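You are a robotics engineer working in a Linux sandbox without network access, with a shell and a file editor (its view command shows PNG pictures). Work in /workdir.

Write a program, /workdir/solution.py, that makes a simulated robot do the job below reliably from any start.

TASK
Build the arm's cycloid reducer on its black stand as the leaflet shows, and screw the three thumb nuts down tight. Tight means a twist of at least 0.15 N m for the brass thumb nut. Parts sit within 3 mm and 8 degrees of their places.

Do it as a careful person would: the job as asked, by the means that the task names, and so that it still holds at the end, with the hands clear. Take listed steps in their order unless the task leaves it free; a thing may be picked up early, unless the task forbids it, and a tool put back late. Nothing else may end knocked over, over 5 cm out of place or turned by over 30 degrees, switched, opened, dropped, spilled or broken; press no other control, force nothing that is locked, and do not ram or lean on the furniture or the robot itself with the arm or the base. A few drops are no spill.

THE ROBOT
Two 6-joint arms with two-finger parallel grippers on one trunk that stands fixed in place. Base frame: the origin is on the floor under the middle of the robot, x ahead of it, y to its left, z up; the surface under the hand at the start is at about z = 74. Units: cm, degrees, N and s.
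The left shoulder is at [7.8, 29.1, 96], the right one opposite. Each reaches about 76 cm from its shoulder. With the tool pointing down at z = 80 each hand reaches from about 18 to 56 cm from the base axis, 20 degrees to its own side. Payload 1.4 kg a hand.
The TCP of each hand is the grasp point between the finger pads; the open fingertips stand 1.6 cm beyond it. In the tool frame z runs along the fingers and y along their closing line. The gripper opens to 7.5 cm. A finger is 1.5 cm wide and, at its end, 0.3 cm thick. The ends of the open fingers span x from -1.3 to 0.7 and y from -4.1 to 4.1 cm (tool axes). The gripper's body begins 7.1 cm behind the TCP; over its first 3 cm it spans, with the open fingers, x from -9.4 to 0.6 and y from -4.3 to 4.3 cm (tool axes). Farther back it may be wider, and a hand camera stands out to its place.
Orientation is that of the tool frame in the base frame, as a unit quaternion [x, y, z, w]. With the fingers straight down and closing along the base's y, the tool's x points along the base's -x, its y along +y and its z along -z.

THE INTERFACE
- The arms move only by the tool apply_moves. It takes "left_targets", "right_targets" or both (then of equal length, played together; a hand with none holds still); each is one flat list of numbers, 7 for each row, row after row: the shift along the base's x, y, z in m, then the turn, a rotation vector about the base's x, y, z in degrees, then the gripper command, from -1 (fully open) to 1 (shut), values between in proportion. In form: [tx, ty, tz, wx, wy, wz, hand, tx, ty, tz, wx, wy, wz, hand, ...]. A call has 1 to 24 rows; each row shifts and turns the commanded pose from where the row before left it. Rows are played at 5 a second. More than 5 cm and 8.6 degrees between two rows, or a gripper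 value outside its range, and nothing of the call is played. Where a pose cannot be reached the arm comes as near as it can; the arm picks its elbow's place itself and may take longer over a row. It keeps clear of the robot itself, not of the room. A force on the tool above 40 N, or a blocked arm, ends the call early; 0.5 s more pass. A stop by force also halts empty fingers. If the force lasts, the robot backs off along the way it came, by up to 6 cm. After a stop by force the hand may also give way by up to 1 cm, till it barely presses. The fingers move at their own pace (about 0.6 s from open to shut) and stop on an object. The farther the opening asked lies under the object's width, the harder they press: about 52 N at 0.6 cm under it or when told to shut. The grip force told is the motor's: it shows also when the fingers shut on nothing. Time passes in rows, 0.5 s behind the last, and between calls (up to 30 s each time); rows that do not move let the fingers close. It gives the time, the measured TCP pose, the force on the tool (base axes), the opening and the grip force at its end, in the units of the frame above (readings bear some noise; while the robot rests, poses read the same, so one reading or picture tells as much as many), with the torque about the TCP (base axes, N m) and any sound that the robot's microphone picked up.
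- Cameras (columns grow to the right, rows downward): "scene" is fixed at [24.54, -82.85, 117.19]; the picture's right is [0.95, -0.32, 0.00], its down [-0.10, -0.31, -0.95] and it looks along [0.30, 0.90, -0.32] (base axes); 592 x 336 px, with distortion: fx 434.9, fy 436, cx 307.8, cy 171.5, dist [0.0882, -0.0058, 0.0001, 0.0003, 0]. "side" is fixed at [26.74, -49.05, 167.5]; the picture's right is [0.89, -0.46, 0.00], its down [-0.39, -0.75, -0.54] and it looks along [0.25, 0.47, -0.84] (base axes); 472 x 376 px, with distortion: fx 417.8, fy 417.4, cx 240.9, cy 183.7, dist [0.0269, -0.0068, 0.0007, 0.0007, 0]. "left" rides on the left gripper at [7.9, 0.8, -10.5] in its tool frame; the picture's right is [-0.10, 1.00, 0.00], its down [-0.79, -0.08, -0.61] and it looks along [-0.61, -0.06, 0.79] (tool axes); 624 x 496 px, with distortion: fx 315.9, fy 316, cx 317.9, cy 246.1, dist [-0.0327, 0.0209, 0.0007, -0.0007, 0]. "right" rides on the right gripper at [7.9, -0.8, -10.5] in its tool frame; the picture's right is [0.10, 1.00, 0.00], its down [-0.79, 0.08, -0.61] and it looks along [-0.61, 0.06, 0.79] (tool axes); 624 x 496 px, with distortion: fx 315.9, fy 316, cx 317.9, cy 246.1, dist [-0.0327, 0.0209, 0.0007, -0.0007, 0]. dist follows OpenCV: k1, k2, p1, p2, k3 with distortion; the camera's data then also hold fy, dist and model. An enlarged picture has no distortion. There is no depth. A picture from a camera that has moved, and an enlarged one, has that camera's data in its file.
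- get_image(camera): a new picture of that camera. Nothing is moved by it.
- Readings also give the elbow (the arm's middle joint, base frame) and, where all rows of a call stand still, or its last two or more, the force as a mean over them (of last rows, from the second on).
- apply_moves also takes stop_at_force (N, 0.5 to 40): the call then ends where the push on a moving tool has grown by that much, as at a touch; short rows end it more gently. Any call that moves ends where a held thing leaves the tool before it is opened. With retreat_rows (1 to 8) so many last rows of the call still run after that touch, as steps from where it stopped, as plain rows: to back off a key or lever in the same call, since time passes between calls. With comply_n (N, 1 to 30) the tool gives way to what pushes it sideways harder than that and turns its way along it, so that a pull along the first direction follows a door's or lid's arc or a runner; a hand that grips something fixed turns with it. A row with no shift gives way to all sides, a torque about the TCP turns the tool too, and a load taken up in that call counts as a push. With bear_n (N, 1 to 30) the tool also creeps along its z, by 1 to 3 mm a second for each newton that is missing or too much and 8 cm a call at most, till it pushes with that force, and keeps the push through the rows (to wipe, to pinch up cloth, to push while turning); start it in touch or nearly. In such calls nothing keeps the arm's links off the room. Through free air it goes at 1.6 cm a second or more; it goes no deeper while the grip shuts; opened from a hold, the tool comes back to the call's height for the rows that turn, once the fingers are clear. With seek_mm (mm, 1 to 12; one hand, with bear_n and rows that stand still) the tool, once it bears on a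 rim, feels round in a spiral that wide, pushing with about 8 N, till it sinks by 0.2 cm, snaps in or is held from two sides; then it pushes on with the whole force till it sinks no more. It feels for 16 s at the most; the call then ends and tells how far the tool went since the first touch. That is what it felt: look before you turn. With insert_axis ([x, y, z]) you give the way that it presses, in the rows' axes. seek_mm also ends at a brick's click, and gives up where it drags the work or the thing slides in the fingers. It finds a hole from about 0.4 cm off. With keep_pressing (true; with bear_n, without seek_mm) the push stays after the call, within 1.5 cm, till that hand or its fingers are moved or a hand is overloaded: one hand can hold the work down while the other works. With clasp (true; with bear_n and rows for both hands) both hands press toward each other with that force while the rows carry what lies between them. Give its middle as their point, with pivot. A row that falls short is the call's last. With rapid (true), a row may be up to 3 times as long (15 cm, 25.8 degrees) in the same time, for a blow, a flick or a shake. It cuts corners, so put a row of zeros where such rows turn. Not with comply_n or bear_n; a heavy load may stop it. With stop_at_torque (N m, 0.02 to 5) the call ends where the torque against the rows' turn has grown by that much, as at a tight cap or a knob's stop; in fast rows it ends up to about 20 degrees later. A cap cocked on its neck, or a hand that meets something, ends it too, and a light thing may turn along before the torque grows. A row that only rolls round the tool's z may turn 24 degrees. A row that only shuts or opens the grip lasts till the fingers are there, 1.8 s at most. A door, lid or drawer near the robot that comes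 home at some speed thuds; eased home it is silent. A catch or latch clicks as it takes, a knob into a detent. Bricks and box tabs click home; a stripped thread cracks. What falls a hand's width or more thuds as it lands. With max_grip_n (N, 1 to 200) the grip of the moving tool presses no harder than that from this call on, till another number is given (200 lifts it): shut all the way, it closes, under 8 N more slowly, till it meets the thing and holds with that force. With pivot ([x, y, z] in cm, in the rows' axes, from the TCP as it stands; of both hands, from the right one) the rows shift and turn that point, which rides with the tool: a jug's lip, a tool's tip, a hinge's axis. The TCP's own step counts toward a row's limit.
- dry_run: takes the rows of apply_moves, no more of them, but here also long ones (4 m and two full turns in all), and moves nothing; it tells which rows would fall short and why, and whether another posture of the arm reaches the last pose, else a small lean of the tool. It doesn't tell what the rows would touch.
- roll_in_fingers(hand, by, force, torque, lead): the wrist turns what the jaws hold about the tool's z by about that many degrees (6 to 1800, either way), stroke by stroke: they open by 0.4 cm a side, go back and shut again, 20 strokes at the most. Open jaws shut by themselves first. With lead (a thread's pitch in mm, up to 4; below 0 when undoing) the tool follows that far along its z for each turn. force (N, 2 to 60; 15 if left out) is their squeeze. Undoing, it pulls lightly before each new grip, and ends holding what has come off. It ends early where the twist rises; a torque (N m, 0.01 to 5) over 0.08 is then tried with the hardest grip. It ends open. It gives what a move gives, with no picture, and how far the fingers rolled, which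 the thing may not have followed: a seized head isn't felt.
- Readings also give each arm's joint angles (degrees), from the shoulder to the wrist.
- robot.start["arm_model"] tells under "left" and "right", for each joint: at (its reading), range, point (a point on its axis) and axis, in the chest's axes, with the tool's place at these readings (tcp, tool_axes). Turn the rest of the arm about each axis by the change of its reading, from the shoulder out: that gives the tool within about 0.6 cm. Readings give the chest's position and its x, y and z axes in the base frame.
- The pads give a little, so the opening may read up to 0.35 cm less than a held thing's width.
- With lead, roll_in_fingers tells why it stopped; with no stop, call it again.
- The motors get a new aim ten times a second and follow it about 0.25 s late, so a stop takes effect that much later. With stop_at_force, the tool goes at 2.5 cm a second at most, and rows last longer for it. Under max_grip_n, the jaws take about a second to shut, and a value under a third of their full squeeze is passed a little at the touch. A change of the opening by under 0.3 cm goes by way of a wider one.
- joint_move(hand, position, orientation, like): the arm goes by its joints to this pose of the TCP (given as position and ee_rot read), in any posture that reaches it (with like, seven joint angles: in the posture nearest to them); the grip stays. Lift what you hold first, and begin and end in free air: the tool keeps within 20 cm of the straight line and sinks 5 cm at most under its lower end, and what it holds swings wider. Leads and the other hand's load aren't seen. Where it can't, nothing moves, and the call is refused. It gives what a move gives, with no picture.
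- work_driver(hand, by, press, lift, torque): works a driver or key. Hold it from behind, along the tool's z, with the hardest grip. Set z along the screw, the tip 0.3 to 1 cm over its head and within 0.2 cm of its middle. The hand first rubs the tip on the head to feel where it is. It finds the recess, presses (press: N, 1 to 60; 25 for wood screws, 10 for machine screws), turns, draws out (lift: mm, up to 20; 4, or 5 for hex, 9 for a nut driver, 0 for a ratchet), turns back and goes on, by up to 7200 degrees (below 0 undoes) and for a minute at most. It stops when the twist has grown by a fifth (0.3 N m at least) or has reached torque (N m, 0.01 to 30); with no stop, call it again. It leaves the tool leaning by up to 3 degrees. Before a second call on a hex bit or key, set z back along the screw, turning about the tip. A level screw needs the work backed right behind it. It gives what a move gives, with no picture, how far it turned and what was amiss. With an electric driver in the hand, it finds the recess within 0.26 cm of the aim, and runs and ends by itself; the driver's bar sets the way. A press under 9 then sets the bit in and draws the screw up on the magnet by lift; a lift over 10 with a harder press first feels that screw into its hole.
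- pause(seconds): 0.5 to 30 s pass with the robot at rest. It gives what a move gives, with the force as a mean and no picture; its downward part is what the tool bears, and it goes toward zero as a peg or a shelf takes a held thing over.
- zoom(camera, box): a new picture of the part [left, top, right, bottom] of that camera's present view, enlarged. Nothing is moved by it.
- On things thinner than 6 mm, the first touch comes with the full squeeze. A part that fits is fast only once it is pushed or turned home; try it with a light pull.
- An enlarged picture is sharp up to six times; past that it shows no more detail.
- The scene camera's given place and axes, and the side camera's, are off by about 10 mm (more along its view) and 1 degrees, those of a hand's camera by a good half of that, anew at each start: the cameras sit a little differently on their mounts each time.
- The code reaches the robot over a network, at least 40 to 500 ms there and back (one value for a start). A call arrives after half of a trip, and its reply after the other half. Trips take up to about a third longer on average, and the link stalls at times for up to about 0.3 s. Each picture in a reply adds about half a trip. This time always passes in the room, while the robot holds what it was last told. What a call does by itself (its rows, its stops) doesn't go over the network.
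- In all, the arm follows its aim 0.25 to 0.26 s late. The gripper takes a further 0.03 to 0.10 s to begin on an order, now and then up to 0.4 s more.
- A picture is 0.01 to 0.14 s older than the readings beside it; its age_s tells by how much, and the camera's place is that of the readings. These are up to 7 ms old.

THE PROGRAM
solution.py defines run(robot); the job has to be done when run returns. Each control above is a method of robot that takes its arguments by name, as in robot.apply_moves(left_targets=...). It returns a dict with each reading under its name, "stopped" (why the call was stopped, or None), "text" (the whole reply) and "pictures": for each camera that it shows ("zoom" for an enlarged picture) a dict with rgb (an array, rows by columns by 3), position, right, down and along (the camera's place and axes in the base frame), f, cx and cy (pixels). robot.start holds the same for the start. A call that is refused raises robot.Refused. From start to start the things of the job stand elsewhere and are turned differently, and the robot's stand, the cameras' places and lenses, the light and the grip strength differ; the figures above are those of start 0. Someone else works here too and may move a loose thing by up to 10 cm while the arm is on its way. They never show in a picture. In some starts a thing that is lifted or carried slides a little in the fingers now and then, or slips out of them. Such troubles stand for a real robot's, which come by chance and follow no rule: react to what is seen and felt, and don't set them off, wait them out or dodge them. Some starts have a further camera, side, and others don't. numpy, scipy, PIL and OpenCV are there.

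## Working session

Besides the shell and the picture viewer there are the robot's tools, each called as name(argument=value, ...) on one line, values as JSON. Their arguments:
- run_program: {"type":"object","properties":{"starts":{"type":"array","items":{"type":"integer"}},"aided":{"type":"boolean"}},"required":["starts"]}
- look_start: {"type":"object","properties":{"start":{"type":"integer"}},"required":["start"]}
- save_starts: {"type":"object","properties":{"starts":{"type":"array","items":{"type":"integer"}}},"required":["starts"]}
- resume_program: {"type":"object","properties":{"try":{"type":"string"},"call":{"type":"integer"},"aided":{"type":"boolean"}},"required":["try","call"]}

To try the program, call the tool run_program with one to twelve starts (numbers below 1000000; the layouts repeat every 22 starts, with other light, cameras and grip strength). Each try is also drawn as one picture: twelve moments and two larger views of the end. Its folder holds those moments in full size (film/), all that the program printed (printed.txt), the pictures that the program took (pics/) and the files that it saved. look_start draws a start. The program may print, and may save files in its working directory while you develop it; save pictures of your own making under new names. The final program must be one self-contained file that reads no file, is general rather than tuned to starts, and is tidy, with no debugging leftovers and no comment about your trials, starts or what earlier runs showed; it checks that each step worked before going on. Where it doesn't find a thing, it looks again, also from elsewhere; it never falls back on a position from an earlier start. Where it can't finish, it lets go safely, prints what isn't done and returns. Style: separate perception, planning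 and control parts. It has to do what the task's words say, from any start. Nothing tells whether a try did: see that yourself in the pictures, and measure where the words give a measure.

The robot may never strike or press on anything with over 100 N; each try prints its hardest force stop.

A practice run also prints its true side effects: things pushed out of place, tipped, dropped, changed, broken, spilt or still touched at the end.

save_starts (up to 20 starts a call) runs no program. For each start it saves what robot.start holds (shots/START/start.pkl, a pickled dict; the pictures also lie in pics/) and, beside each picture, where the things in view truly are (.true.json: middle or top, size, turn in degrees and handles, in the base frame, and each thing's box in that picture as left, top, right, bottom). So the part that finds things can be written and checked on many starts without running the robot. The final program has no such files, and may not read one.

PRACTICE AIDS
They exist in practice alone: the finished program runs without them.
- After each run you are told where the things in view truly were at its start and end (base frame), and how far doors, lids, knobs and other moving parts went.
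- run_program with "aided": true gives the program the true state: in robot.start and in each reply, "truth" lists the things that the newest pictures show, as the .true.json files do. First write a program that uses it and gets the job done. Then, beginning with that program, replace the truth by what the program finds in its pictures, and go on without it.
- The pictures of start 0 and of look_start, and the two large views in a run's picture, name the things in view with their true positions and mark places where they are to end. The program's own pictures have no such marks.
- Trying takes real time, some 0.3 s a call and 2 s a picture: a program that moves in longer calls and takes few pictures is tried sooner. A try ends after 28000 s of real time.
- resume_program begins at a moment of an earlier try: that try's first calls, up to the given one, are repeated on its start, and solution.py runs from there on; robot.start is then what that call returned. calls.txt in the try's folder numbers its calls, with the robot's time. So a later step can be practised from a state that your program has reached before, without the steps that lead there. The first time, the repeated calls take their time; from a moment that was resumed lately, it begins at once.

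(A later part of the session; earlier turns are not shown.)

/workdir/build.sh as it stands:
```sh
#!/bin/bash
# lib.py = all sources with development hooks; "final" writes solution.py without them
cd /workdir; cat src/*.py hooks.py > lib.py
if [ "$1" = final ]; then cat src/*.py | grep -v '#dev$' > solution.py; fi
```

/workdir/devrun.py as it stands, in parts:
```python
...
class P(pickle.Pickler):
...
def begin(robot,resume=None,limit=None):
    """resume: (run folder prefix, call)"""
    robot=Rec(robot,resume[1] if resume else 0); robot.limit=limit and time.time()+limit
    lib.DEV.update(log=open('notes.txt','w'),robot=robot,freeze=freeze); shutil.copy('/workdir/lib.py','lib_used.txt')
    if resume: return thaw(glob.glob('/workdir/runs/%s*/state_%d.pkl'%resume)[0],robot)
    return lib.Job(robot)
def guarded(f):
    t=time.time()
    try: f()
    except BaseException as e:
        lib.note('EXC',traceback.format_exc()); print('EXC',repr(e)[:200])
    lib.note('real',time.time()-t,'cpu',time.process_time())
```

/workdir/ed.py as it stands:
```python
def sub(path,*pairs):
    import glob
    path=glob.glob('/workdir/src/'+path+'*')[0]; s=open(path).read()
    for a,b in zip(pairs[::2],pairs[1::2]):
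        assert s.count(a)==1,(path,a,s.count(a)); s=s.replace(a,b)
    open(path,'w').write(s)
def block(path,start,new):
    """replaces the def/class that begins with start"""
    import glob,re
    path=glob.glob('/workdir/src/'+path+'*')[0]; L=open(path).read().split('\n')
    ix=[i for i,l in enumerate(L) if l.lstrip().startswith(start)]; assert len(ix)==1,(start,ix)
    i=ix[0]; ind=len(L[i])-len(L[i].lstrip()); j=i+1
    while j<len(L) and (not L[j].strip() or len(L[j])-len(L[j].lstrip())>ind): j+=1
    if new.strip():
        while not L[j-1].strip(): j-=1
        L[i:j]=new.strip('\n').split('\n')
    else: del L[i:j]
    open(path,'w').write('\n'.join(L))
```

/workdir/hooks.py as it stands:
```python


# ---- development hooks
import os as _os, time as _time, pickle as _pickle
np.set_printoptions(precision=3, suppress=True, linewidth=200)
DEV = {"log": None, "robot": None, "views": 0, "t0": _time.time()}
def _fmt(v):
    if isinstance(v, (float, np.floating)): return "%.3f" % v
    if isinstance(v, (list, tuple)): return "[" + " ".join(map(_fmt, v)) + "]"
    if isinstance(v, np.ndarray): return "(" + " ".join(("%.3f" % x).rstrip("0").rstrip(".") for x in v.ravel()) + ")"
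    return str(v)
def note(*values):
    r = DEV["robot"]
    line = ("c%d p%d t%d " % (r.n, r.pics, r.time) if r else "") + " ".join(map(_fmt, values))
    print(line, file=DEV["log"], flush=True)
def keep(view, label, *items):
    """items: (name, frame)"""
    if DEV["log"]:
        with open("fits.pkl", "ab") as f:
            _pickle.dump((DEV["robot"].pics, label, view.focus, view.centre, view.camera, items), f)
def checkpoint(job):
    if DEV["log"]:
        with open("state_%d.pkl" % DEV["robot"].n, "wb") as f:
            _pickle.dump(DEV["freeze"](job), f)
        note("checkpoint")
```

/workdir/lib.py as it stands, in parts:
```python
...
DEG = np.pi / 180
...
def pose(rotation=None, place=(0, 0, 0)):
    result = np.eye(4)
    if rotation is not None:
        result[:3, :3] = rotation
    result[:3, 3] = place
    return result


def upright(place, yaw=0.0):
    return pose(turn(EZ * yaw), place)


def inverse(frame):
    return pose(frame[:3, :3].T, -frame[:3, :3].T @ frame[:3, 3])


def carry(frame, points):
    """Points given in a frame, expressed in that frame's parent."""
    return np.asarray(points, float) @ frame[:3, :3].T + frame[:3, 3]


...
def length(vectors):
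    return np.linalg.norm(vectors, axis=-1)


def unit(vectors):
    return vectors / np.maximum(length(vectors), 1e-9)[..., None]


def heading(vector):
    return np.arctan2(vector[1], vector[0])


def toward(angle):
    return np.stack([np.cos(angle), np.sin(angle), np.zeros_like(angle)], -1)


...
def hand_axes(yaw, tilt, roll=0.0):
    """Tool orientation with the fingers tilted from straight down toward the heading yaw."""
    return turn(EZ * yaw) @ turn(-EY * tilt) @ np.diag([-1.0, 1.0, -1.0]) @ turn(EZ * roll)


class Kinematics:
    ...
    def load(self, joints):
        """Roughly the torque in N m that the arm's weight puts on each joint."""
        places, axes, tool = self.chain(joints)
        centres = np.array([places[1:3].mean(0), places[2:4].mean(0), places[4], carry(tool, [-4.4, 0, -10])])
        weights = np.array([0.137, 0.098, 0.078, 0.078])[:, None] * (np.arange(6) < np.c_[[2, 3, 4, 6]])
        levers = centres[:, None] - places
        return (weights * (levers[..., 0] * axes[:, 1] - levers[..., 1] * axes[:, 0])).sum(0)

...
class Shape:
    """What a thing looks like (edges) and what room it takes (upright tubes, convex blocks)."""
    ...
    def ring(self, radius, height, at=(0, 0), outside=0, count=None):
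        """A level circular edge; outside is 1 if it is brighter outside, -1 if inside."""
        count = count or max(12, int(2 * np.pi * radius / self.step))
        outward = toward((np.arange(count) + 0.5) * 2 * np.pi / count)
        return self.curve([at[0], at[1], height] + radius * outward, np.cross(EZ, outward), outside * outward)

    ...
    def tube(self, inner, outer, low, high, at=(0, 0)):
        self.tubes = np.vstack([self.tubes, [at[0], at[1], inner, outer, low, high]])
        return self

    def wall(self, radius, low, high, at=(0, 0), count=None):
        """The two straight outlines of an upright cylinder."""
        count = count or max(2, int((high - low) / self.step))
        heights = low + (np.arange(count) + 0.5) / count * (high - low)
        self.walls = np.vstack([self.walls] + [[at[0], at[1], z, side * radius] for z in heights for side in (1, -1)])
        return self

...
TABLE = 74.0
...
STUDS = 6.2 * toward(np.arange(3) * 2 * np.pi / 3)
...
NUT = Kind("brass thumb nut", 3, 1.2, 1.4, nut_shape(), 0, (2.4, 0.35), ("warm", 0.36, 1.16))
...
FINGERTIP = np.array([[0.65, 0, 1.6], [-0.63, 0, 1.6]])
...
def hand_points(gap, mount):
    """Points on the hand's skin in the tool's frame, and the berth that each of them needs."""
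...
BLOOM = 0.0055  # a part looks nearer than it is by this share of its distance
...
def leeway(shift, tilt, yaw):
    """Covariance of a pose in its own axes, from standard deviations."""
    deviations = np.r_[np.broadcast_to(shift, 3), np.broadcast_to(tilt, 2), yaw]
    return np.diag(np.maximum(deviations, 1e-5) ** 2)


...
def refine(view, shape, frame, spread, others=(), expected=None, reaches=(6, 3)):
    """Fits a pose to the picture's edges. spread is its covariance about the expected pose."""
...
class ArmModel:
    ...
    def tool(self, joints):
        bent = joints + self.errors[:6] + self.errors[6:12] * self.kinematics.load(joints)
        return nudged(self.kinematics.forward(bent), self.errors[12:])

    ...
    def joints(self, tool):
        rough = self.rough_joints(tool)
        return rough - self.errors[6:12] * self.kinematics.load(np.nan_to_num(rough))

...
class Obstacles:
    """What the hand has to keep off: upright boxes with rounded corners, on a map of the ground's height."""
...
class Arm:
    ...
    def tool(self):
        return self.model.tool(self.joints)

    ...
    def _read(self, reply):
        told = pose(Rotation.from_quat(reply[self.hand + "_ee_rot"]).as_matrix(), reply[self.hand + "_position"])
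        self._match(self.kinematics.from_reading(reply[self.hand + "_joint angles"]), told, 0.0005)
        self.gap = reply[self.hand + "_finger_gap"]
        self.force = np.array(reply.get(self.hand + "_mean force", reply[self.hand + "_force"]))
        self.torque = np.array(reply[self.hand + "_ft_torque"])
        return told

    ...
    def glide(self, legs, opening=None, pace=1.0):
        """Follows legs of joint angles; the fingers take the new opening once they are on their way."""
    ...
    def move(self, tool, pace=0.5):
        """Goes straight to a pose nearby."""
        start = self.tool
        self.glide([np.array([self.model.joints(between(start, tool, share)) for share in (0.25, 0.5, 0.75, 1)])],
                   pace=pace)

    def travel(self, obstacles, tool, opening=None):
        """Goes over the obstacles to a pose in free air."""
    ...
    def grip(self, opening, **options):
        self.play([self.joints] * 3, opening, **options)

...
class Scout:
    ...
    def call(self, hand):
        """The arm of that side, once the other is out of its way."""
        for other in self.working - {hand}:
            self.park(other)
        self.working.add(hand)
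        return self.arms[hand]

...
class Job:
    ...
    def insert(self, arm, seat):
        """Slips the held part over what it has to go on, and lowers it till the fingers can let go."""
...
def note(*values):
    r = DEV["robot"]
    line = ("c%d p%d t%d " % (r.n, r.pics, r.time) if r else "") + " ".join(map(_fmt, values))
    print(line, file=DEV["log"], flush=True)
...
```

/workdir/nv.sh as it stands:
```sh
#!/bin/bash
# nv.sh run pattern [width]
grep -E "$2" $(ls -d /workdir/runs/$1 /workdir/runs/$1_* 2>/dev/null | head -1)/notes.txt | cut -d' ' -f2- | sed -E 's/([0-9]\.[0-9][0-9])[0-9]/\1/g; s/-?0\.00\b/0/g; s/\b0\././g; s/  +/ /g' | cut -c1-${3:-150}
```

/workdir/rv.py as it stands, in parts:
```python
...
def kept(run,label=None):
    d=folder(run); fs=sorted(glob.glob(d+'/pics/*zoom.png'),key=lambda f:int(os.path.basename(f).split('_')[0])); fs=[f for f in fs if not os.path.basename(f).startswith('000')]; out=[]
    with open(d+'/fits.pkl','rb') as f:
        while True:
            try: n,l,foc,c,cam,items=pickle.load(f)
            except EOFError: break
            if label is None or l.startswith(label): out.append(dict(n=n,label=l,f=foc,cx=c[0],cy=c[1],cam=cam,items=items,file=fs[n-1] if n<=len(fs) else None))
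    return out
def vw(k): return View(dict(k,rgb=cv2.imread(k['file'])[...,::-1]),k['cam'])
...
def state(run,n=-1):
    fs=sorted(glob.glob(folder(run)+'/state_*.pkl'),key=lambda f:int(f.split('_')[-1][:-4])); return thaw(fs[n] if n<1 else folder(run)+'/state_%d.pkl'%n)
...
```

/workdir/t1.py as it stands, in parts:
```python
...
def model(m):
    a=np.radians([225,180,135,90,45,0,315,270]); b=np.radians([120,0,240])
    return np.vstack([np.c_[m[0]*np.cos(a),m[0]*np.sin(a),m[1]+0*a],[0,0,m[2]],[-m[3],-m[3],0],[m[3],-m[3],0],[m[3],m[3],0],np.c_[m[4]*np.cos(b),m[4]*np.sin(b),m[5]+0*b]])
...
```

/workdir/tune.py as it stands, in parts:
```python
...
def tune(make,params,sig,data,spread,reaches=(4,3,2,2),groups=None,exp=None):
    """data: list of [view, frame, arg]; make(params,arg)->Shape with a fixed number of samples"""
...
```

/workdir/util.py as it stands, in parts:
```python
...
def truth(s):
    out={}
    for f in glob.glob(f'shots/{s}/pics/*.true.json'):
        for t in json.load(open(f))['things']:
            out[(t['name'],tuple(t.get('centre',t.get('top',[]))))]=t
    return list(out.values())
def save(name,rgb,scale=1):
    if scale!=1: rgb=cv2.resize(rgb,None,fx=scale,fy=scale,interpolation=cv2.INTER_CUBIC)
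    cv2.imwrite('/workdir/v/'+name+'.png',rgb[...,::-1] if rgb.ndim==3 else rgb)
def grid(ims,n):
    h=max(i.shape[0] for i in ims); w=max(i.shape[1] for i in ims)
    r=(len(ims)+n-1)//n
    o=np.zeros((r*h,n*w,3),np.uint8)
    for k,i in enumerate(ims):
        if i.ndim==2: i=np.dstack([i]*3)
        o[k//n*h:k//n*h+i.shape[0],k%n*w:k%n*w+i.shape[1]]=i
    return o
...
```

```bash
cd /workdir && ./nv.sh 015 'TQ|fitted|EXC|STOP' 110 | cut -d' ' -f3- | awk 'NR<4 || NR%3==0 || NR>24'; python - <<'E'
import pickle
f=open('/workdir/runs/015_start2/log.pkl','rb'); ks=set()
while True:
    try: n,kw,r,dt=pickle.load(f)
    except EOFError: break
    for k in r:
        if k not in ks: ks.add(k); print(k,end='; ')
    if 'sound' in r.get('text','') or 'heard' in r.get('text',''): print(r['text'])
E
```

```text
fitted brass thumb nut .62 184 (.02 .02 .02) (-.37 .12 0)
TQ grip (0 -.03 0) 2.26
TQ 6 turned 5.63 T .05 lag (0 0 -.13 .05 .14 .38) 2.26
TQ 24 turned 23.56 T .08 lag (-.09 .49 -1.01 .62 .35 .38) 2.26
TQ 42 turned 41.71 T .11 lag (.06 .01 -.08 -.31 .55 .44) 2.26
TQ 60 turned 59.60 T .11 lag (.05 -.03 -.06 -.47 .37 .53) 2.26
TQ 78 turned 77.87 T .04 lag (.04 .02 -.19 -.35 .34 .25) 2.26
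TQ 96 turned 95.52 T .08 lag (.07 -.02 -.13 -.42 .01 .56) 2.26
TQ 114 turned 113.80 T .05 lag (.07 -.26 .31 -.79 -.11 .24) 2.26
TQ 132 turned 131.29 T .10 lag (0 0 -.13 -.27 -.28 .68) 2.26
TQ 138 turned 137.20 T .12 lag (.06 -.1 -.02 -.28 -.40 .82) 2.26
TQ 144 turned 143.00 T .16 lag (-.08 -.14 -.01 -.17 -.33 .88) 2.26
TQ 150 turned 148.69 T .21 lag (-.01 .02 -.27 .16 -.35 1.28) 2.26
TQ 156 turned 154.65 T .17 lag (0 -.08 -.07 .06 -.40 1.33) 2.26
TQ 162 turned 160.46 T .30 lag (-.04 -.25 .22 -.08 -.19 1.50) 2.26
TQ 168 turned 165.47 T .45 lag (0 .01 -.16 .49 -.08 2.58) 2.26
fitted brass thumb nut .58 184 (0 0 0) (-.44 .33 0)
TQ grip (-.03 -.02 .06) 2.26
TQ 6 turned 3.21 T .44 lag (-.10 -.38 .63 -.91 -.05 2.74) 2.23
TQ 12 turned 8.57 T .58 lag (-.02 .11 -.22 -.27 -.13 3.46) 2.26
TQ 18 turned 14.58 T .61 lag (-.11 .11 -.25 -.17 -.23 3.36) 2.29
TQ 24 turned 21.44 T .48 lag (-.13 .29 -.60 .24 .17 2.49) 2.26
TQ 30 turned 27.65 T .44 lag (-.13 -.08 .02 -.32 .40 2.30) 2.23
TQ 36 turned 32.33 T .62 lag (-.18 .27 -.57 .03 .07 3.56) 2.23
TQ 42 turned 38.14 T .62 lag (-.21 -.06 .02 -.20 -.06 3.70) 2.26
TQ 48 turned 44.68 T .50 lag (-.25 -.07 .05 .04 -.15 3.1) 2.26
TQ 54 turned 50.43 T .56 lag (-.21 .13 -.30 .25 -.15 3.39) 2.26
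TQ 60 turned 55.87 T .65 lag (-.28 -.10 .05 -.17 .09 3.93) 2.26
TQ 66 turned 62.56 T .57 lag (-.22 .04 -.13 .30 -.04 3.28) 2.29
TQ 72 turned 69.79 T .40 lag (-.09 .03 -.18 .31 .03 2.16) 2.26
TQ 78 turned 74.58 T .55 lag (-.07 0 -.05 .09 -.27 3.35) 2.23
TQ 84 turned 79.82 T .76 lag (-.11 .01 -.08 .30 -.27 4.09) 2.26
TQ 90 turned 86.34 T .58 lag (-.14 -.06 .04 .03 -.07 3.56) 2.26
TQ 96 turned 93.19 T .48 lag (-.11 .06 -.11 .08 .01 2.75) 2.23
TQ 102 turned 97.98 T .64 lag (-.12 .04 -.18 .38 -.16 3.94) 2.26
TQ 108 turned 104.44 T .64 lag (-.13 0 -.15 .63 .09 3.52) 2.29
TQ 114 turned 111.10 T .47 lag (-.11 0 -.09 .30 .08 2.85) 2.26
TQ 120 turned 117.58 T .40 lag (-.05 -.02 -.08 .13 -.04 2.40) 2.23
TQ 126 turned 122.32 T .67 lag (-.07 -.25 .29 .14 -.06 3.66) 2.23
TQ 132 turned 128.29 T .64 lag (-.15 -.04 .01 .49 .23 3.67) 2.26
TQ 138 turned 134.84 T .51 lag (-.15 -.28 .42 -.03 .20 3.09) 2.23
TQ 144 turned 141.01 T .56 lag (-.19 -.01 0 .11 .13 2.86) 2.26
TQ 150 turned 146.50 T .55 lag (-.16 .03 -.17 .36 -.18 3.37) 2.29
TQ 156 turned 152.73 T .54 lag (-.09 -.42 .64 -.24 -.09 3.23) 2.29
TQ 162 turned 160.10 T .34 lag (-.05 .28 -.63 .70 .10 1.89) 2.26
TQ 168 turned 165.11 T .52 lag (.03 .09 -.32 .69 .23 2.99) 2.23
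fitted brass thumb nut .59 184 (0 0 0) (-.44 .35 -0)
stopped; text; time; left_position; left_ee_rot; left_force; left_ft_torque; left_finger_gap; left_grip_force; left_joint angles; left_elbow; right_position; right_ee_rot; right_force; right_ft_torque; right_finger_gap; right_grip_force; right_joint angles; right_elbow; chest position; chest axes; 2.84 times; it has an f, cx and cy of its own; pictures; arm_model; 2.83 times; it has an f, cx and cy of its own; left joints allow a turn about the tool's z of; left_mean force; right_mean force; 2.78 times; it has an f, cx and cy of its own; 2.81 times; it has an f, cx and cy of its own; 
```

```bash
cd /workdir && cat util.py | head -60; cat > t17.py <<'E'
from tune import *
import json
for s in range(22):
    items={}
    for f in glob.glob(f'/workdir/shots/{s}/pics/*.true.json'):
        d=json.load(open(f)); d=d if isinstance(d,list) else d.get('things',d)
        for t in d:
            m=t.get('middle') or t.get('top'); items[(t['name'],round(m[0]),round(m[1]))]=(m,t)
    far=[]
    for (n,_,_),(m,t) in items.items():
        m=np.array(m,float)
        if 'cover' in n: 
            y=(t.get('turn') or t.get('turned') or t.get('yaw') or 0)*DEG; m=m-1.6*toward(y+90*DEG)
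        d=sorted(np.hypot(m[0]-6,m[1]-y) for y in (30,-30))
        if d[0]>66: far.append('%s %.1f/%.0f (%.0f,%.0f)'%(n.split()[-1],*d,*m[:2]))
    print(s,len(items),far)
print(t)
E
python t17.py
```

```text
import pickle, json, glob, numpy as np, cv2
def load(s): return pickle.load(open(f'shots/{s}/start.pkl','rb'))
def truth(s):
    out={}
    for f in glob.glob(f'shots/{s}/pics/*.true.json'):
        for t in json.load(open(f))['things']:
            out[(t['name'],tuple(t.get('centre',t.get('top',[]))))]=t
    return list(out.values())
def save(name,rgb,scale=1):
    if scale!=1: rgb=cv2.resize(rgb,None,fx=scale,fy=scale,interpolation=cv2.INTER_CUBIC)
    cv2.imwrite('/workdir/v/'+name+'.png',rgb[...,::-1] if rgb.ndim==3 else rgb)
def grid(ims,n):
    h=max(i.shape[0] for i in ims); w=max(i.shape[1] for i in ims)
    r=(len(ims)+n-1)//n
    o=np.zeros((r*h,n*w,3),np.uint8)
    for k,i in enumerate(ims):
        if i.ndim==2: i=np.dstack([i]*3)
        o[k//n*h:k//n*h+i.shape[0],k%n*w:k%n*w+i.shape[1]]=i
    return o
def proj(p,X):
    X=np.asarray(X,float)-np.asarray(p['position'])
    x=X@np.asarray(p['right']);y=X@np.asarray(p['down']);z=X@np.asarray(p['along'])
    x=x/z;y=y/z
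    if p.get('dist') is not None:
        k1,k2,p1,p2,k3=p['dist'];r=x*x+y*y;s=1+k1*r+k2*r*r+k3*r**3
        x,y=x*s+2*p1*x*y+p2*(r+2*x*x),y*s+p1*(r+2*y*y)+2*p2*x*y
    return np.stack([x*p['f']+p['cx'],y*p.get('fy',p['f'])+p['cy']],-1)
def top(p,z,x0,x1,y0,y1,res):
    xs=np.arange(x1,x0,-res);ys=np.arange(y1,y0,-res)
    X=np.stack([*np.meshgrid(xs,ys,indexing='ij'),np.full((len(xs),len(ys)),z)],-1)
    uv=proj(p,X).astype(np.float32)
    return cv2.remap(p['rgb'],uv[...,0],uv[...,1],cv2.INTER_LINEAR)
def loadrun(run,rgb=True):
    import os
    if not os.path.isdir(run): run=sorted(glob.glob(f'/workdir/runs/{run}*'))[0]
    L=[]
    with open(run+'/log.pkl','rb') as f:
        while True:
            try: L.append(pickle.load(f))
            except EOFError: break
    fs=sorted(glob.glob(run+'/pics/*.png'),key=lambda f:int(os.path.basename(f).split('_')[0]))
    n0=len(L[0][2]['pictures']); first=fs[:n0]; fs=fs[n0:]
    for c,p in L[0][2]['pictures'].items(): p['file']=[f for f in first if f.endswith(c+'.png')][0]
    k=0
    for name,kw,r,dt in L[1:]:
        for c,p in r['pictures'].items():
            p['file']=fs[k] if k<len(fs) else None; k+=1
    if rgb:
        for name,kw,r,dt in L:
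            for c,p in r['pictures'].items():
                if p['file']: p['rgb']=cv2.imread(p['file'])[...,::-1].copy()
    return LTraceback (most recent call last):
  File "/workdir/t17.py", line 8, in <module>
    m=t.get('middle') or t.get('top'); items[(t['name'],round(m[0]),round(m[1]))]=(m,t)
                                                              ~^^^
TypeError: 'NoneType' object is not subscriptable
```

```bash
cd /workdir && python -c "
from util import *
print([t for t in truth(0) if 'cover' in t['name']])"; cat tune.py | head -50
```

```text
[{'name': 'reducer cover', 'centre': [72.4, 19.7, 75.0], 'size': [12.9, 11.5, 2.1], 'yaw': 25.0, 'tilt': 0, 'foot_top_z': [74.0, 76.1], 'box': [311, 313, 379, 350]}]
import os; os.environ['OPENBLAS_NUM_THREADS']='1'
from util import *
from lib import *
np.set_printoptions(precision=3,suppress=True,linewidth=170)
def campose(p):
    u,_,v=np.linalg.svd(np.c_[p['right'],p['down'],p['along']]); return pose(u@v,p['position'])
def mkview(p): return View(p,campose(p))
def draw(view,items,others=(),crop=None,scale=1):
    im=cv2.resize(view.rgb,None,fx=scale,fy=scale,interpolation=cv2.INTER_CUBIC); P=[]
    for shape,frame in items:
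        o=Outline(view,shape,frame,others)
        if not len(o.points): continue
        off,w=o.crossings(view,3); s=(w*np.exp(-.5*(off/.7)**2)).max(1)
        for p,k in zip(o.pixels,s):
            q=np.round((p+.5)*scale-.5).astype(int); im[q[1]:q[1]+2,q[0]:q[0]+2]=(0,255,0) if k>.4 else (255,0,0)
        P.append(o.pixels)
    if crop and P:
        P=np.vstack(P)*scale; c=(P.min(0)+P.max(0))/2; h=max((P.max(0)-P.min(0)).max()*.6,20)
        im=cv2.warpAffine(im,np.array([[-crop/2/h,0,crop/2+c[0]*crop/2/h],[0,-crop/2/h,crop/2+c[1]*crop/2/h]]),(crop,crop))
    return im
def tune(make,params,sig,data,spread,reaches=(4,3,2,2),groups=None,exp=None):
    """data: list of [view, frame, arg]; make(params,arg)->Shape with a fixed number of samples"""
    params=np.array(params,float); p0=params.copy(); n=len(params); sig=np.maximum(np.broadcast_to(sig,n),1e-6)
    groups=groups or list(range(len(data))); G=max(groups)+1
    exp=exp or [d[1].copy() for d in data]
    for reach in reaches:
        H=np.zeros((n+6*G,)*2); b=np.zeros(n+6*G); H[:n,:n]=np.diag(1/sig**2); b[:n]=-(params-p0)/sig**2
        cache={}; sup=[]; seen=set()
        for d,g,e in zip(data,groups,exp):
            view,frame,arg=d
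            if arg not in cache: cache[arg]=[make(params,arg)]+[make(params+1e-4*k,arg) for k in np.eye(n)]
            sh=cache[arg]; o=Outline(view,sh[0],frame); off,w=o.crossings(view,reach+1)
            w=w*np.exp(-.5*(off/(reach/3))**2); c=w.argmax(1); r=np.arange(len(c)); w=w[r,c]; m=off[r,c]; sup.append(w.mean())
            local=carry(o.relative,o.points)
            pull=np.c_[o.normals,-(o.normals*local[:,:2]).sum(1)/local[:,2]]; pull=(pull*view.focus/local[:,2:])@o.relative[:3,:3]
            eye=carry(inverse(frame),view.eye)
            Jp=np.array([((s.edges(eye)[0][o.index]-o.points)*pull).sum(1)/1e-4 for s in sh[1:]]).T
            J=np.c_[Jp,pull,np.cross(o.points,pull)]; ix=np.r_[:n,n+6*g:n+6*g+6]
            H[np.ix_(ix,ix)]+=J.T@(w[:,None]*J); b[ix]+=J.T@(w*m)
            if g not in seen:
                seen.add(g); pr=np.linalg.inv(spread(d) if callable(spread) else spread); H[np.ix_(ix[n:],ix[n:])]+=pr; b[ix[n:]]-=pr@difference(e,frame)
        x=np.linalg.solve(H,b); params+=x[:n]
        for d,g in zip(data,groups): d[1]=nudged(d[1],x[n+6*g:n+6*g+6])
    print('support',np.mean(sup).round(3),np.min(sup).round(3)); print('params',params); print('sd    ',np.sqrt(np.diag(np.linalg.inv(H))[:n]))
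    return params
K={h:Kinematics(h) for h in HANDS}
def tcp(r,h): return pose(Rotation.from_quat(r[h+'_ee_rot']).as_matrix(),r[h+'_position'])
def jac(k,q):
    P,A,T=k.chain(q); return np.r_[np.cross(A,T[:3,3]-P).T,A.T],T
def joints(r,h):
```

```bash
cd /workdir && cat > t17.py <<'E'
from tune import *
for s in range(22):
    far=[]; T=truth(s)
    for t in T:
        n=t['name']; m=np.array(t['centre'],float)
        if 'cover' in n: m=m-1.6*toward((t['yaw']+90)*DEG)
        d=sorted(np.hypot(m[0]-6,m[1]-y) for y in (30,-30))
        if d[0]>65: far.append('%s %.1f/%.0f (%.0f,%.0f)'%(n.split()[-1],*d,*m[:2]))
    print(s,len(T),far)
print(heading(state('014_start0').scene.stand[:,0]) if 0 else '')
E
python t17.py; ./nv.sh 014_start0 'inspect cover|pick cover'; cat > t18.py <<'E'
from rv import *
def make(p,arg):
    r1,r2,r3,z3,r4,r5,z5,r6=p
    s=Shape(0.1).ring(r1,1.4,count=70).ring(r2,z3,count=70).wall(r3,.47,1.23,count=8).ring(r6,0,count=40).ring(r4,1.4,count=30).ring(r5,z5,count=30)
    return s.tube(r5,min(r2,r3),z3,z5).tube(r4,r1,z3,1.4).tube(r5,r6,0,z3)
for run,z0 in (('014_start0',3.262),('014_start2',3.29),('014_start3',3.29)):
    data=[]
    for k in kept(run):
        if k['label'] in('seat','fitted') and k['items'][1][0]==NUT.name:
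            v=vw(k); st=k['items'][0][1]; f=k['items'][1][1]
            if (inverse(st)@f)[2,3]>3.4: continue
            fit=refine(v,NUT.shape,f,leeway(.3,.1*DEG,0),reaches=(6,3,3))
            if fit.support<.5: continue
            r=(inverse(st)@fit.frame)[:3,3]; eye=carry(inverse(st),v.eye); d=r-eye; h=unit(d[:2]); e=r[:2]-STUDS[2][:2]
            s=-(e@h)/length(d[:2]); data.append([v,st@upright(r+(s-BLOOM)*d),0])
    tune(make,[1.15,1.18,1.18,.4,.41,.33,1.32,.75],.03,data,leeway(.001,0,0))
E
python t18.py
```

```text
0 16 ['cover 68.1/83 (73,18)']
1 16 ['roller 70.5/71 (70,-1)', 'roller 65.0/76 (69,-13)']
2 16 []
3 16 []
4 16 ['roller 65.7/67 (65,-2)']
5 16 []
6 16 ['cover 70.5/86 (76,-20)']
7 16 []
8 16 ['flange 72.3/78 (75,-8)', 'cover 70.1/77 (72,8)']
9 16 ['disc 72.5/73 (72,0)', 'roller 66.1/80 (71,-17)', 'spacer 70.1/80 (74,-12)']
10 16 ['cam 67.2/69 (67,2)', 'flange 66.1/73 (68,8)']
11 16 ['roller 65.9/73 (68,-8)', 'spacer 67.0/71 (68,-5)']
12 16 ['flange 72.2/84 (77,15)', 'spacer 66.4/68 (66,-2)']
13 16 []
14 16 ['flange 66.2/91 (72,32)', 'cover 72.3/85 (77,16)']
15 16 ['roller 65.6/68 (66,-3)']
16 16 []
17 16 ['spacer 66.3/69 (66,-3)']
18 16 ['disc 67.0/76 (70,-11)']
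19 16 ['roller 65.2/73 (68,-9)', 'cover 73.1/88 (78,21)']
20 16 ['cover 66.8/82 (72,19)']
21 16 ['bearing 66.1/72 (68,7)', 'roller 69.8/70 (69,-1)']

p58 t247 inspect cover .58 203 (73.86 17.87 73.93) (-.37 .10)
p58 t247 pick cover left moved (.22 .08 0) -.74 joints (-9.21 76.12 -44.71 8.13 -1.81 -.78)
p60 t264 inspect cover .56 202 (60.06 25.27 73.92) (0 -.24)
p60 t264 pick cover left moved (0 .18 0) .16 joints (-4.08 63.94 -34.26 42.10 -1.85 -1.76)
support 0.389 0.281
params [1.149 1.16  1.18  0.341 0.402 0.326 1.282 0.788]
sd     [0.001 0.002 0.001 0.002 0.002 0.001 0.002 0.003]
support 0.424 0.297
params [1.143 1.169 1.185 0.355 0.406 0.331 1.281 0.75 ]
sd     [0.001 0.002 0.001 0.003 0.001 0.001 0.002 0.03 ]
support 0.464 0.289
params [1.149 1.166 1.184 0.349 0.414 0.332 1.288 0.79 ]
sd     [0.001 0.002 0.002 0.003 0.002 0.002 0.002 0.004]
```

```bash
cd /workdir && python - <<'E'
from ed import *
block('25','def nut_shape','''
def nut_shape():
    shape = Shape(0.1).ring(1.147, 1.4).ring(1.166, 0.35).wall(1.183, 0.47, 1.23).ring(0.79, 0)
    shape.ring(0.407, 1.4, count=30).ring(0.33, 1.285, count=30)
    return shape.tube(0.33, 1.166, 0.35, 1.285).tube(0.407, 1.147, 0.35, 1.4).tube(0.33, 0.79, 0, 0.35)
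''')
E
./build.sh; cat > mp.py <<'E'
"""draws the scene map of a run's checkpoint: python mp.py RUN [call]"""
from rv import *
def picture(sc):
    im=np.zeros(sc.seen.shape+(3,),np.uint8); im[sc.seen]=(70,70,70); im[sc.bare]=(40,120,100); im[sc.bare&sc.searched]=(60,170,140); im[sc.ground>TABLE]=(220,220,220); im[sc.ground>TABLE+2]=(160,60,60); im[(sc.ground>TABLE+2)&~sc.seen]=(60,20,20)
    im=cv2.resize(im,None,fx=2,fy=2,interpolation=cv2.INTER_NEAREST); px=lambda p: tuple(((np.asarray(p)[:2]-sc.chart.low)/.2).astype(int).tolist())
    for p in sc.loose: cv2.circle(im,px(p.foot),int(p.kind.radius*5),(255,0,255) if p.lying else (255,255,0),2)
    for p in sc.doubtful: cv2.circle(im,px(p.foot),int(p.kind.radius*5),(0,0,255),2)
    cv2.polylines(im,[np.array([px(carry(sc.stand,(x,y,0))) for x,y in((-7.8,-7.8),(7.8,-7.8),(7.8,7.8),(-7.8,7.8))])],True,(0,0,0),2)
    for y in(30,-30): cv2.circle(im,px((6,y)),350,(0,120,255),1)
    return im[100:900,80:600].transpose(1,0,2)[::-1,::-1]
if __name__=='__main__':
    save('a',cv2.resize(grid([picture(state(r,0).scene) for r in sys.argv[1:]],min(3,len(sys.argv)-1)),None,fx=.55,fy=.55,interpolation=cv2.INTER_AREA))
E
python mp.py 014_start0 014_start2 014_start3; grep -m1 checkpoint runs/014_start2/notes.txt;  grep -m1 checkpoint runs/014_start0/notes.txt; grep -c scan runs/014*/notes.txt
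```

```text
c72 p35 t128 checkpoint
c80 p38 t152 checkpoint
runs/014_start0/notes.txt:13
runs/014_start2/notes.txt:10
runs/014_start3/notes.txt:12
```

View /workdir/v/a.png

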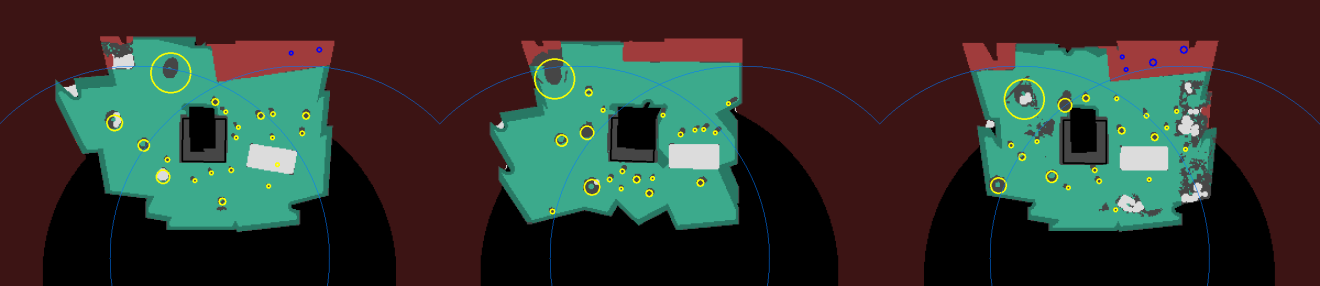

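```bash
cd /workdir && cat > solution.py <<'E'
import sys; sys.path.insert(0,'/workdir')
from devrun import *
from lib import *
def run(robot):
    job=begin(robot,resume=('014_start2',72),limit=900)
    def f():
        sc=job.scene; arm=job.scout.call('left'); k=arm.kinematics
        def cfg(e,el=-8,t=55):
            bend=e+76.24; sh=90+el-bend*.489
            return DEG*np.array([-8,sh,e,90-t-sh-e,0,0])
        arm.travel(Obstacles(sc),arm.model.tool(cfg(-40)))
        for e in (-45,-50,-55,-58,-61,-64,-67,-70,-73,-66,-60,-50):
            q=cfg(e); arm.glide([q[None]],pace=.5); a=(q-arm.joints)/DEG; d=(arm.tool-arm.model.tool(q))[:3,3]
            r=arm.robot.pause(seconds=1.5); arm._read(r); b=(q-arm.joints)/DEG
            j=arm.joints.copy(); arm.grip(7.5)
            note('ST',e,a[1:4],d,'later',b[1:4],'hold',(arm.joints-j)[1:4]/DEG,r['left_joint angles'])
        arm=job.scout.call('right'); k=arm.kinematics
        def at(h,t=63):
            ax=hand_axes(-8*DEG,t*DEG); return pose(ax,np.r_[k.base[:2],TABLE+h]+66*toward(-8*DEG)-ax@FINGERTIP[0])
        arm.travel(Obstacles(sc),at(5)); P=hand_points(7.5,arm.model.mount)[0]
        for h in np.arange(4,-.6,-.5):
            arm.move(at(h)); note('CT',h,'tip',carry(arm.tool,FINGERTIP[0])[2]-TABLE,'cam',carry(arm.tool,P[-24:-6])[:,2].min()-TABLE,arm.force,arm.torque)
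        arm.move(at(8))
    guarded(f)
E
```

```text
(no output)
```

resume_program(try="014_start2", call=72)

```text
start 2: the program ran to its end; ended at 214 s after 51 calls; force stops 0; side effects: none; picture: runs/016_start2/film.png
truly, at the start (base frame, cm): eccentric cam middle [22.0, 38.9, 74.5], turned -89.0 degrees; small red bearing middle [65.4, 27.0, 74.5], turned 134.0 degrees; lobed disc middle [30.8, 25.0, 74.5], turned 28.0 degrees; bronze roller middle [52.9, -14.1, 74.9], turned 98.0 degrees; bronze roller middle [51.8, -18.2, 74.9], turned -74.0 degrees; bronze roller middle [34.7, 4.0, 74.9], turned -93.0 degrees; bronze roller middle [62.3, -22.7, 74.9], turned 115.0 degrees; bronze roller middle [30.6, 15.0, 74.9], turned -136.0 degrees; bronze roller middle [57.8, 0.6, 74.9], turned 105.0 degrees; bronze roller middle [59.0, 21.6, 74.9], turned 142.0 degrees; bronze roller middle [52.6, -10.9, 74.9], turned 123.0 degrees; output flange middle [50.9, 27.3, 76.1], turned -86.0 degrees; large black bearing middle [47.6, 36.4, 74.5], turned 132.0 degrees; reducer cover middle [68.4, 38.9, 75.0], turned 112.0 degrees; white spacer middle [34.1, 18.6, 74.9], turned -9.0 degrees; white spacer middle [37.1, 14.1, 74.9], turned 17.0 degrees
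truly, at the end (base frame, cm): eccentric cam middle [22.0, 38.9, 74.5], turned -89.0 degrees; small red bearing middle [65.4, 27.0, 74.5], turned 134.0 degrees; lobed disc middle [30.8, 25.0, 74.5], turned 28.0 degrees; bronze roller middle [52.9, -14.1, 74.9], turned 98.0 degrees; bronze roller middle [51.8, -18.2, 74.9], turned -74.0 degrees; bronze roller middle [34.7, 4.0, 74.9], turned -93.0 degrees; bronze roller middle [62.3, -22.7, 74.9], turned 115.0 degrees; bronze roller middle [30.6, 15.0, 74.9], turned -136.0 degrees; bronze roller middle [57.8, 0.6, 74.9], turned 105.0 degrees; bronze roller middle [59.0, 21.6, 74.9], turned 142.0 degrees; bronze roller middle [52.6, -10.9, 74.9], turned 123.0 degrees; output flange middle [50.9, 27.3, 76.1], turned -86.0 degrees; large black bearing middle [47.6, 36.4, 74.5], turned 132.0 degrees; reducer cover middle [68.4, 38.9, 75.0], turned 112.0 degrees; white spacer middle [34.1, 18.6, 74.9], turned -9.0 degrees; white spacer middle [37.1, 14.1, 74.9], turned 17.0 degrees
```

```bash
cd /workdir && ./nv.sh 016 'ST|CT|EXC|REACH' 200 | cut -d' ' -f3-
```

```text
ST -45 (.29 -.79 .09) (-.18 .14 -.21) later (.26 -.72 .07) hold (-.25 .41 -.26) [8.00 66.40 0 45.70 13.20 90.20 -.10]
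ST -50 (.04 -.21 -.06) (-.10 -.14 -.12) later (.05 -.20 -.06) hold (-.15 .19 -.13) [8.10 69.10 0 40.20 15.90 89.90 0]
ST -55 (-.06 -.09 -.02) (0 .24 -.15) later (-.06 -.08 -.01) hold (-.43 .92 -.56) [7.80 71.70 0 35.10 18.40 90.10 .10]
ST -58 (.38 -.90 .41) (-.12 -.17 -.09) later (.36 -.89 .43) hold (-.30 .58 -.41) [8.10 72.70 0 32.90 19.50 89.70 -.20]
ST -61 (.53 -1.33 .82) (-.03 .18 -.10) later (.51 -1.32 .84) hold (-.73 2.29 -1.09) [7.90 74.00 0 30.30 20.60 90.10 0]
ST -64 (-3.04 4.86 -3.62) (-.29 -.17 -1.12) later (-3.00 4.00 -3.19) hold (.91 -1.88 1.21) [8.10 79.00 0 22.00 26.20 89.80 0]
ST -67 (-.08 -1.73 .34) (-.34 .32 -1.29) later (-.05 -1.71 .35) hold (.35 -1.10 .76) [7.80 77.60 0 24.70 24.10 90.10 0]
ST -70 (-.57 -.90 .25) (-.29 -.15 -1.28) later (-.54 -.89 .26) hold (-.04 .17 -.10) [8.10 79.50 0 20.90 25.80 89.90 0]
ST -73 (.79 -1.92 .75) (-.08 .24 -.25) later (.8 -1.91 .77) hold (.87 -1.64 .95) [7.90 79.60 0 18.90 26.80 90.20 0]
ST -66 (-1.41 1.36 -1.55) (-.35 -.15 -1.15) later (-1.40 1.37 -1.53) hold (-.22 .16 -.02) [8.10 78.40 0 22.60 25.50 89.80 0]
ST -60 (.16 -1.57 .66) (-.19 .35 -.78) later (.12 -.60 .54) hold (-.51 .85 -.35) [7.80 73.90 0 30.60 20.40 90.30 -.10]
ST -50 (-.28 -1.37 .37) (-.42 -.10 -1.23) later (-.29 -1.31 .33) hold (-.11 .18 -.22) [8.10 69.40 0 41.30 15.50 89.80 0]
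CT 4.00 tip 3.75 cam 1.22 (.4 1.3 2.2) (.05 .08 .04)
CT 3.50 tip 3.62 cam .84 (-9.4 .3 3.4) (-.02 0 0)
CT 3.00 tip 2.92 cam .20 (-4.5 1.4 2.3) (.01 .08 -.02)
CT 2.50 tip 2.44 cam -.21 (-6.2 .7 2.6) (-.05 .07 0)
CT 2.00 tip 1.97 cam -.67 (-5.3 .8 2.8) (.05 .09 -.04)
CT 1.50 tip 1.69 cam -1.01 (-7.3 1 4) (.02 .4 .04)
CT 1.00 tip 1.67 cam -1.03 (-3.6 1.5 5.9) (.05 .74 -.12)
CT .50 tip 1.55 cam -1.06 (-8.4 -.5 9.7) (.13 1.31 .13)
CT 0 tip 1.44 cam -1.13 (-12.1 1.7 10.9) (.13 1.66 -.04)
CT -.50 tip 1.34 cam -1.14 (-11.8 .8 12.3) (.25 1.93 .13)
```

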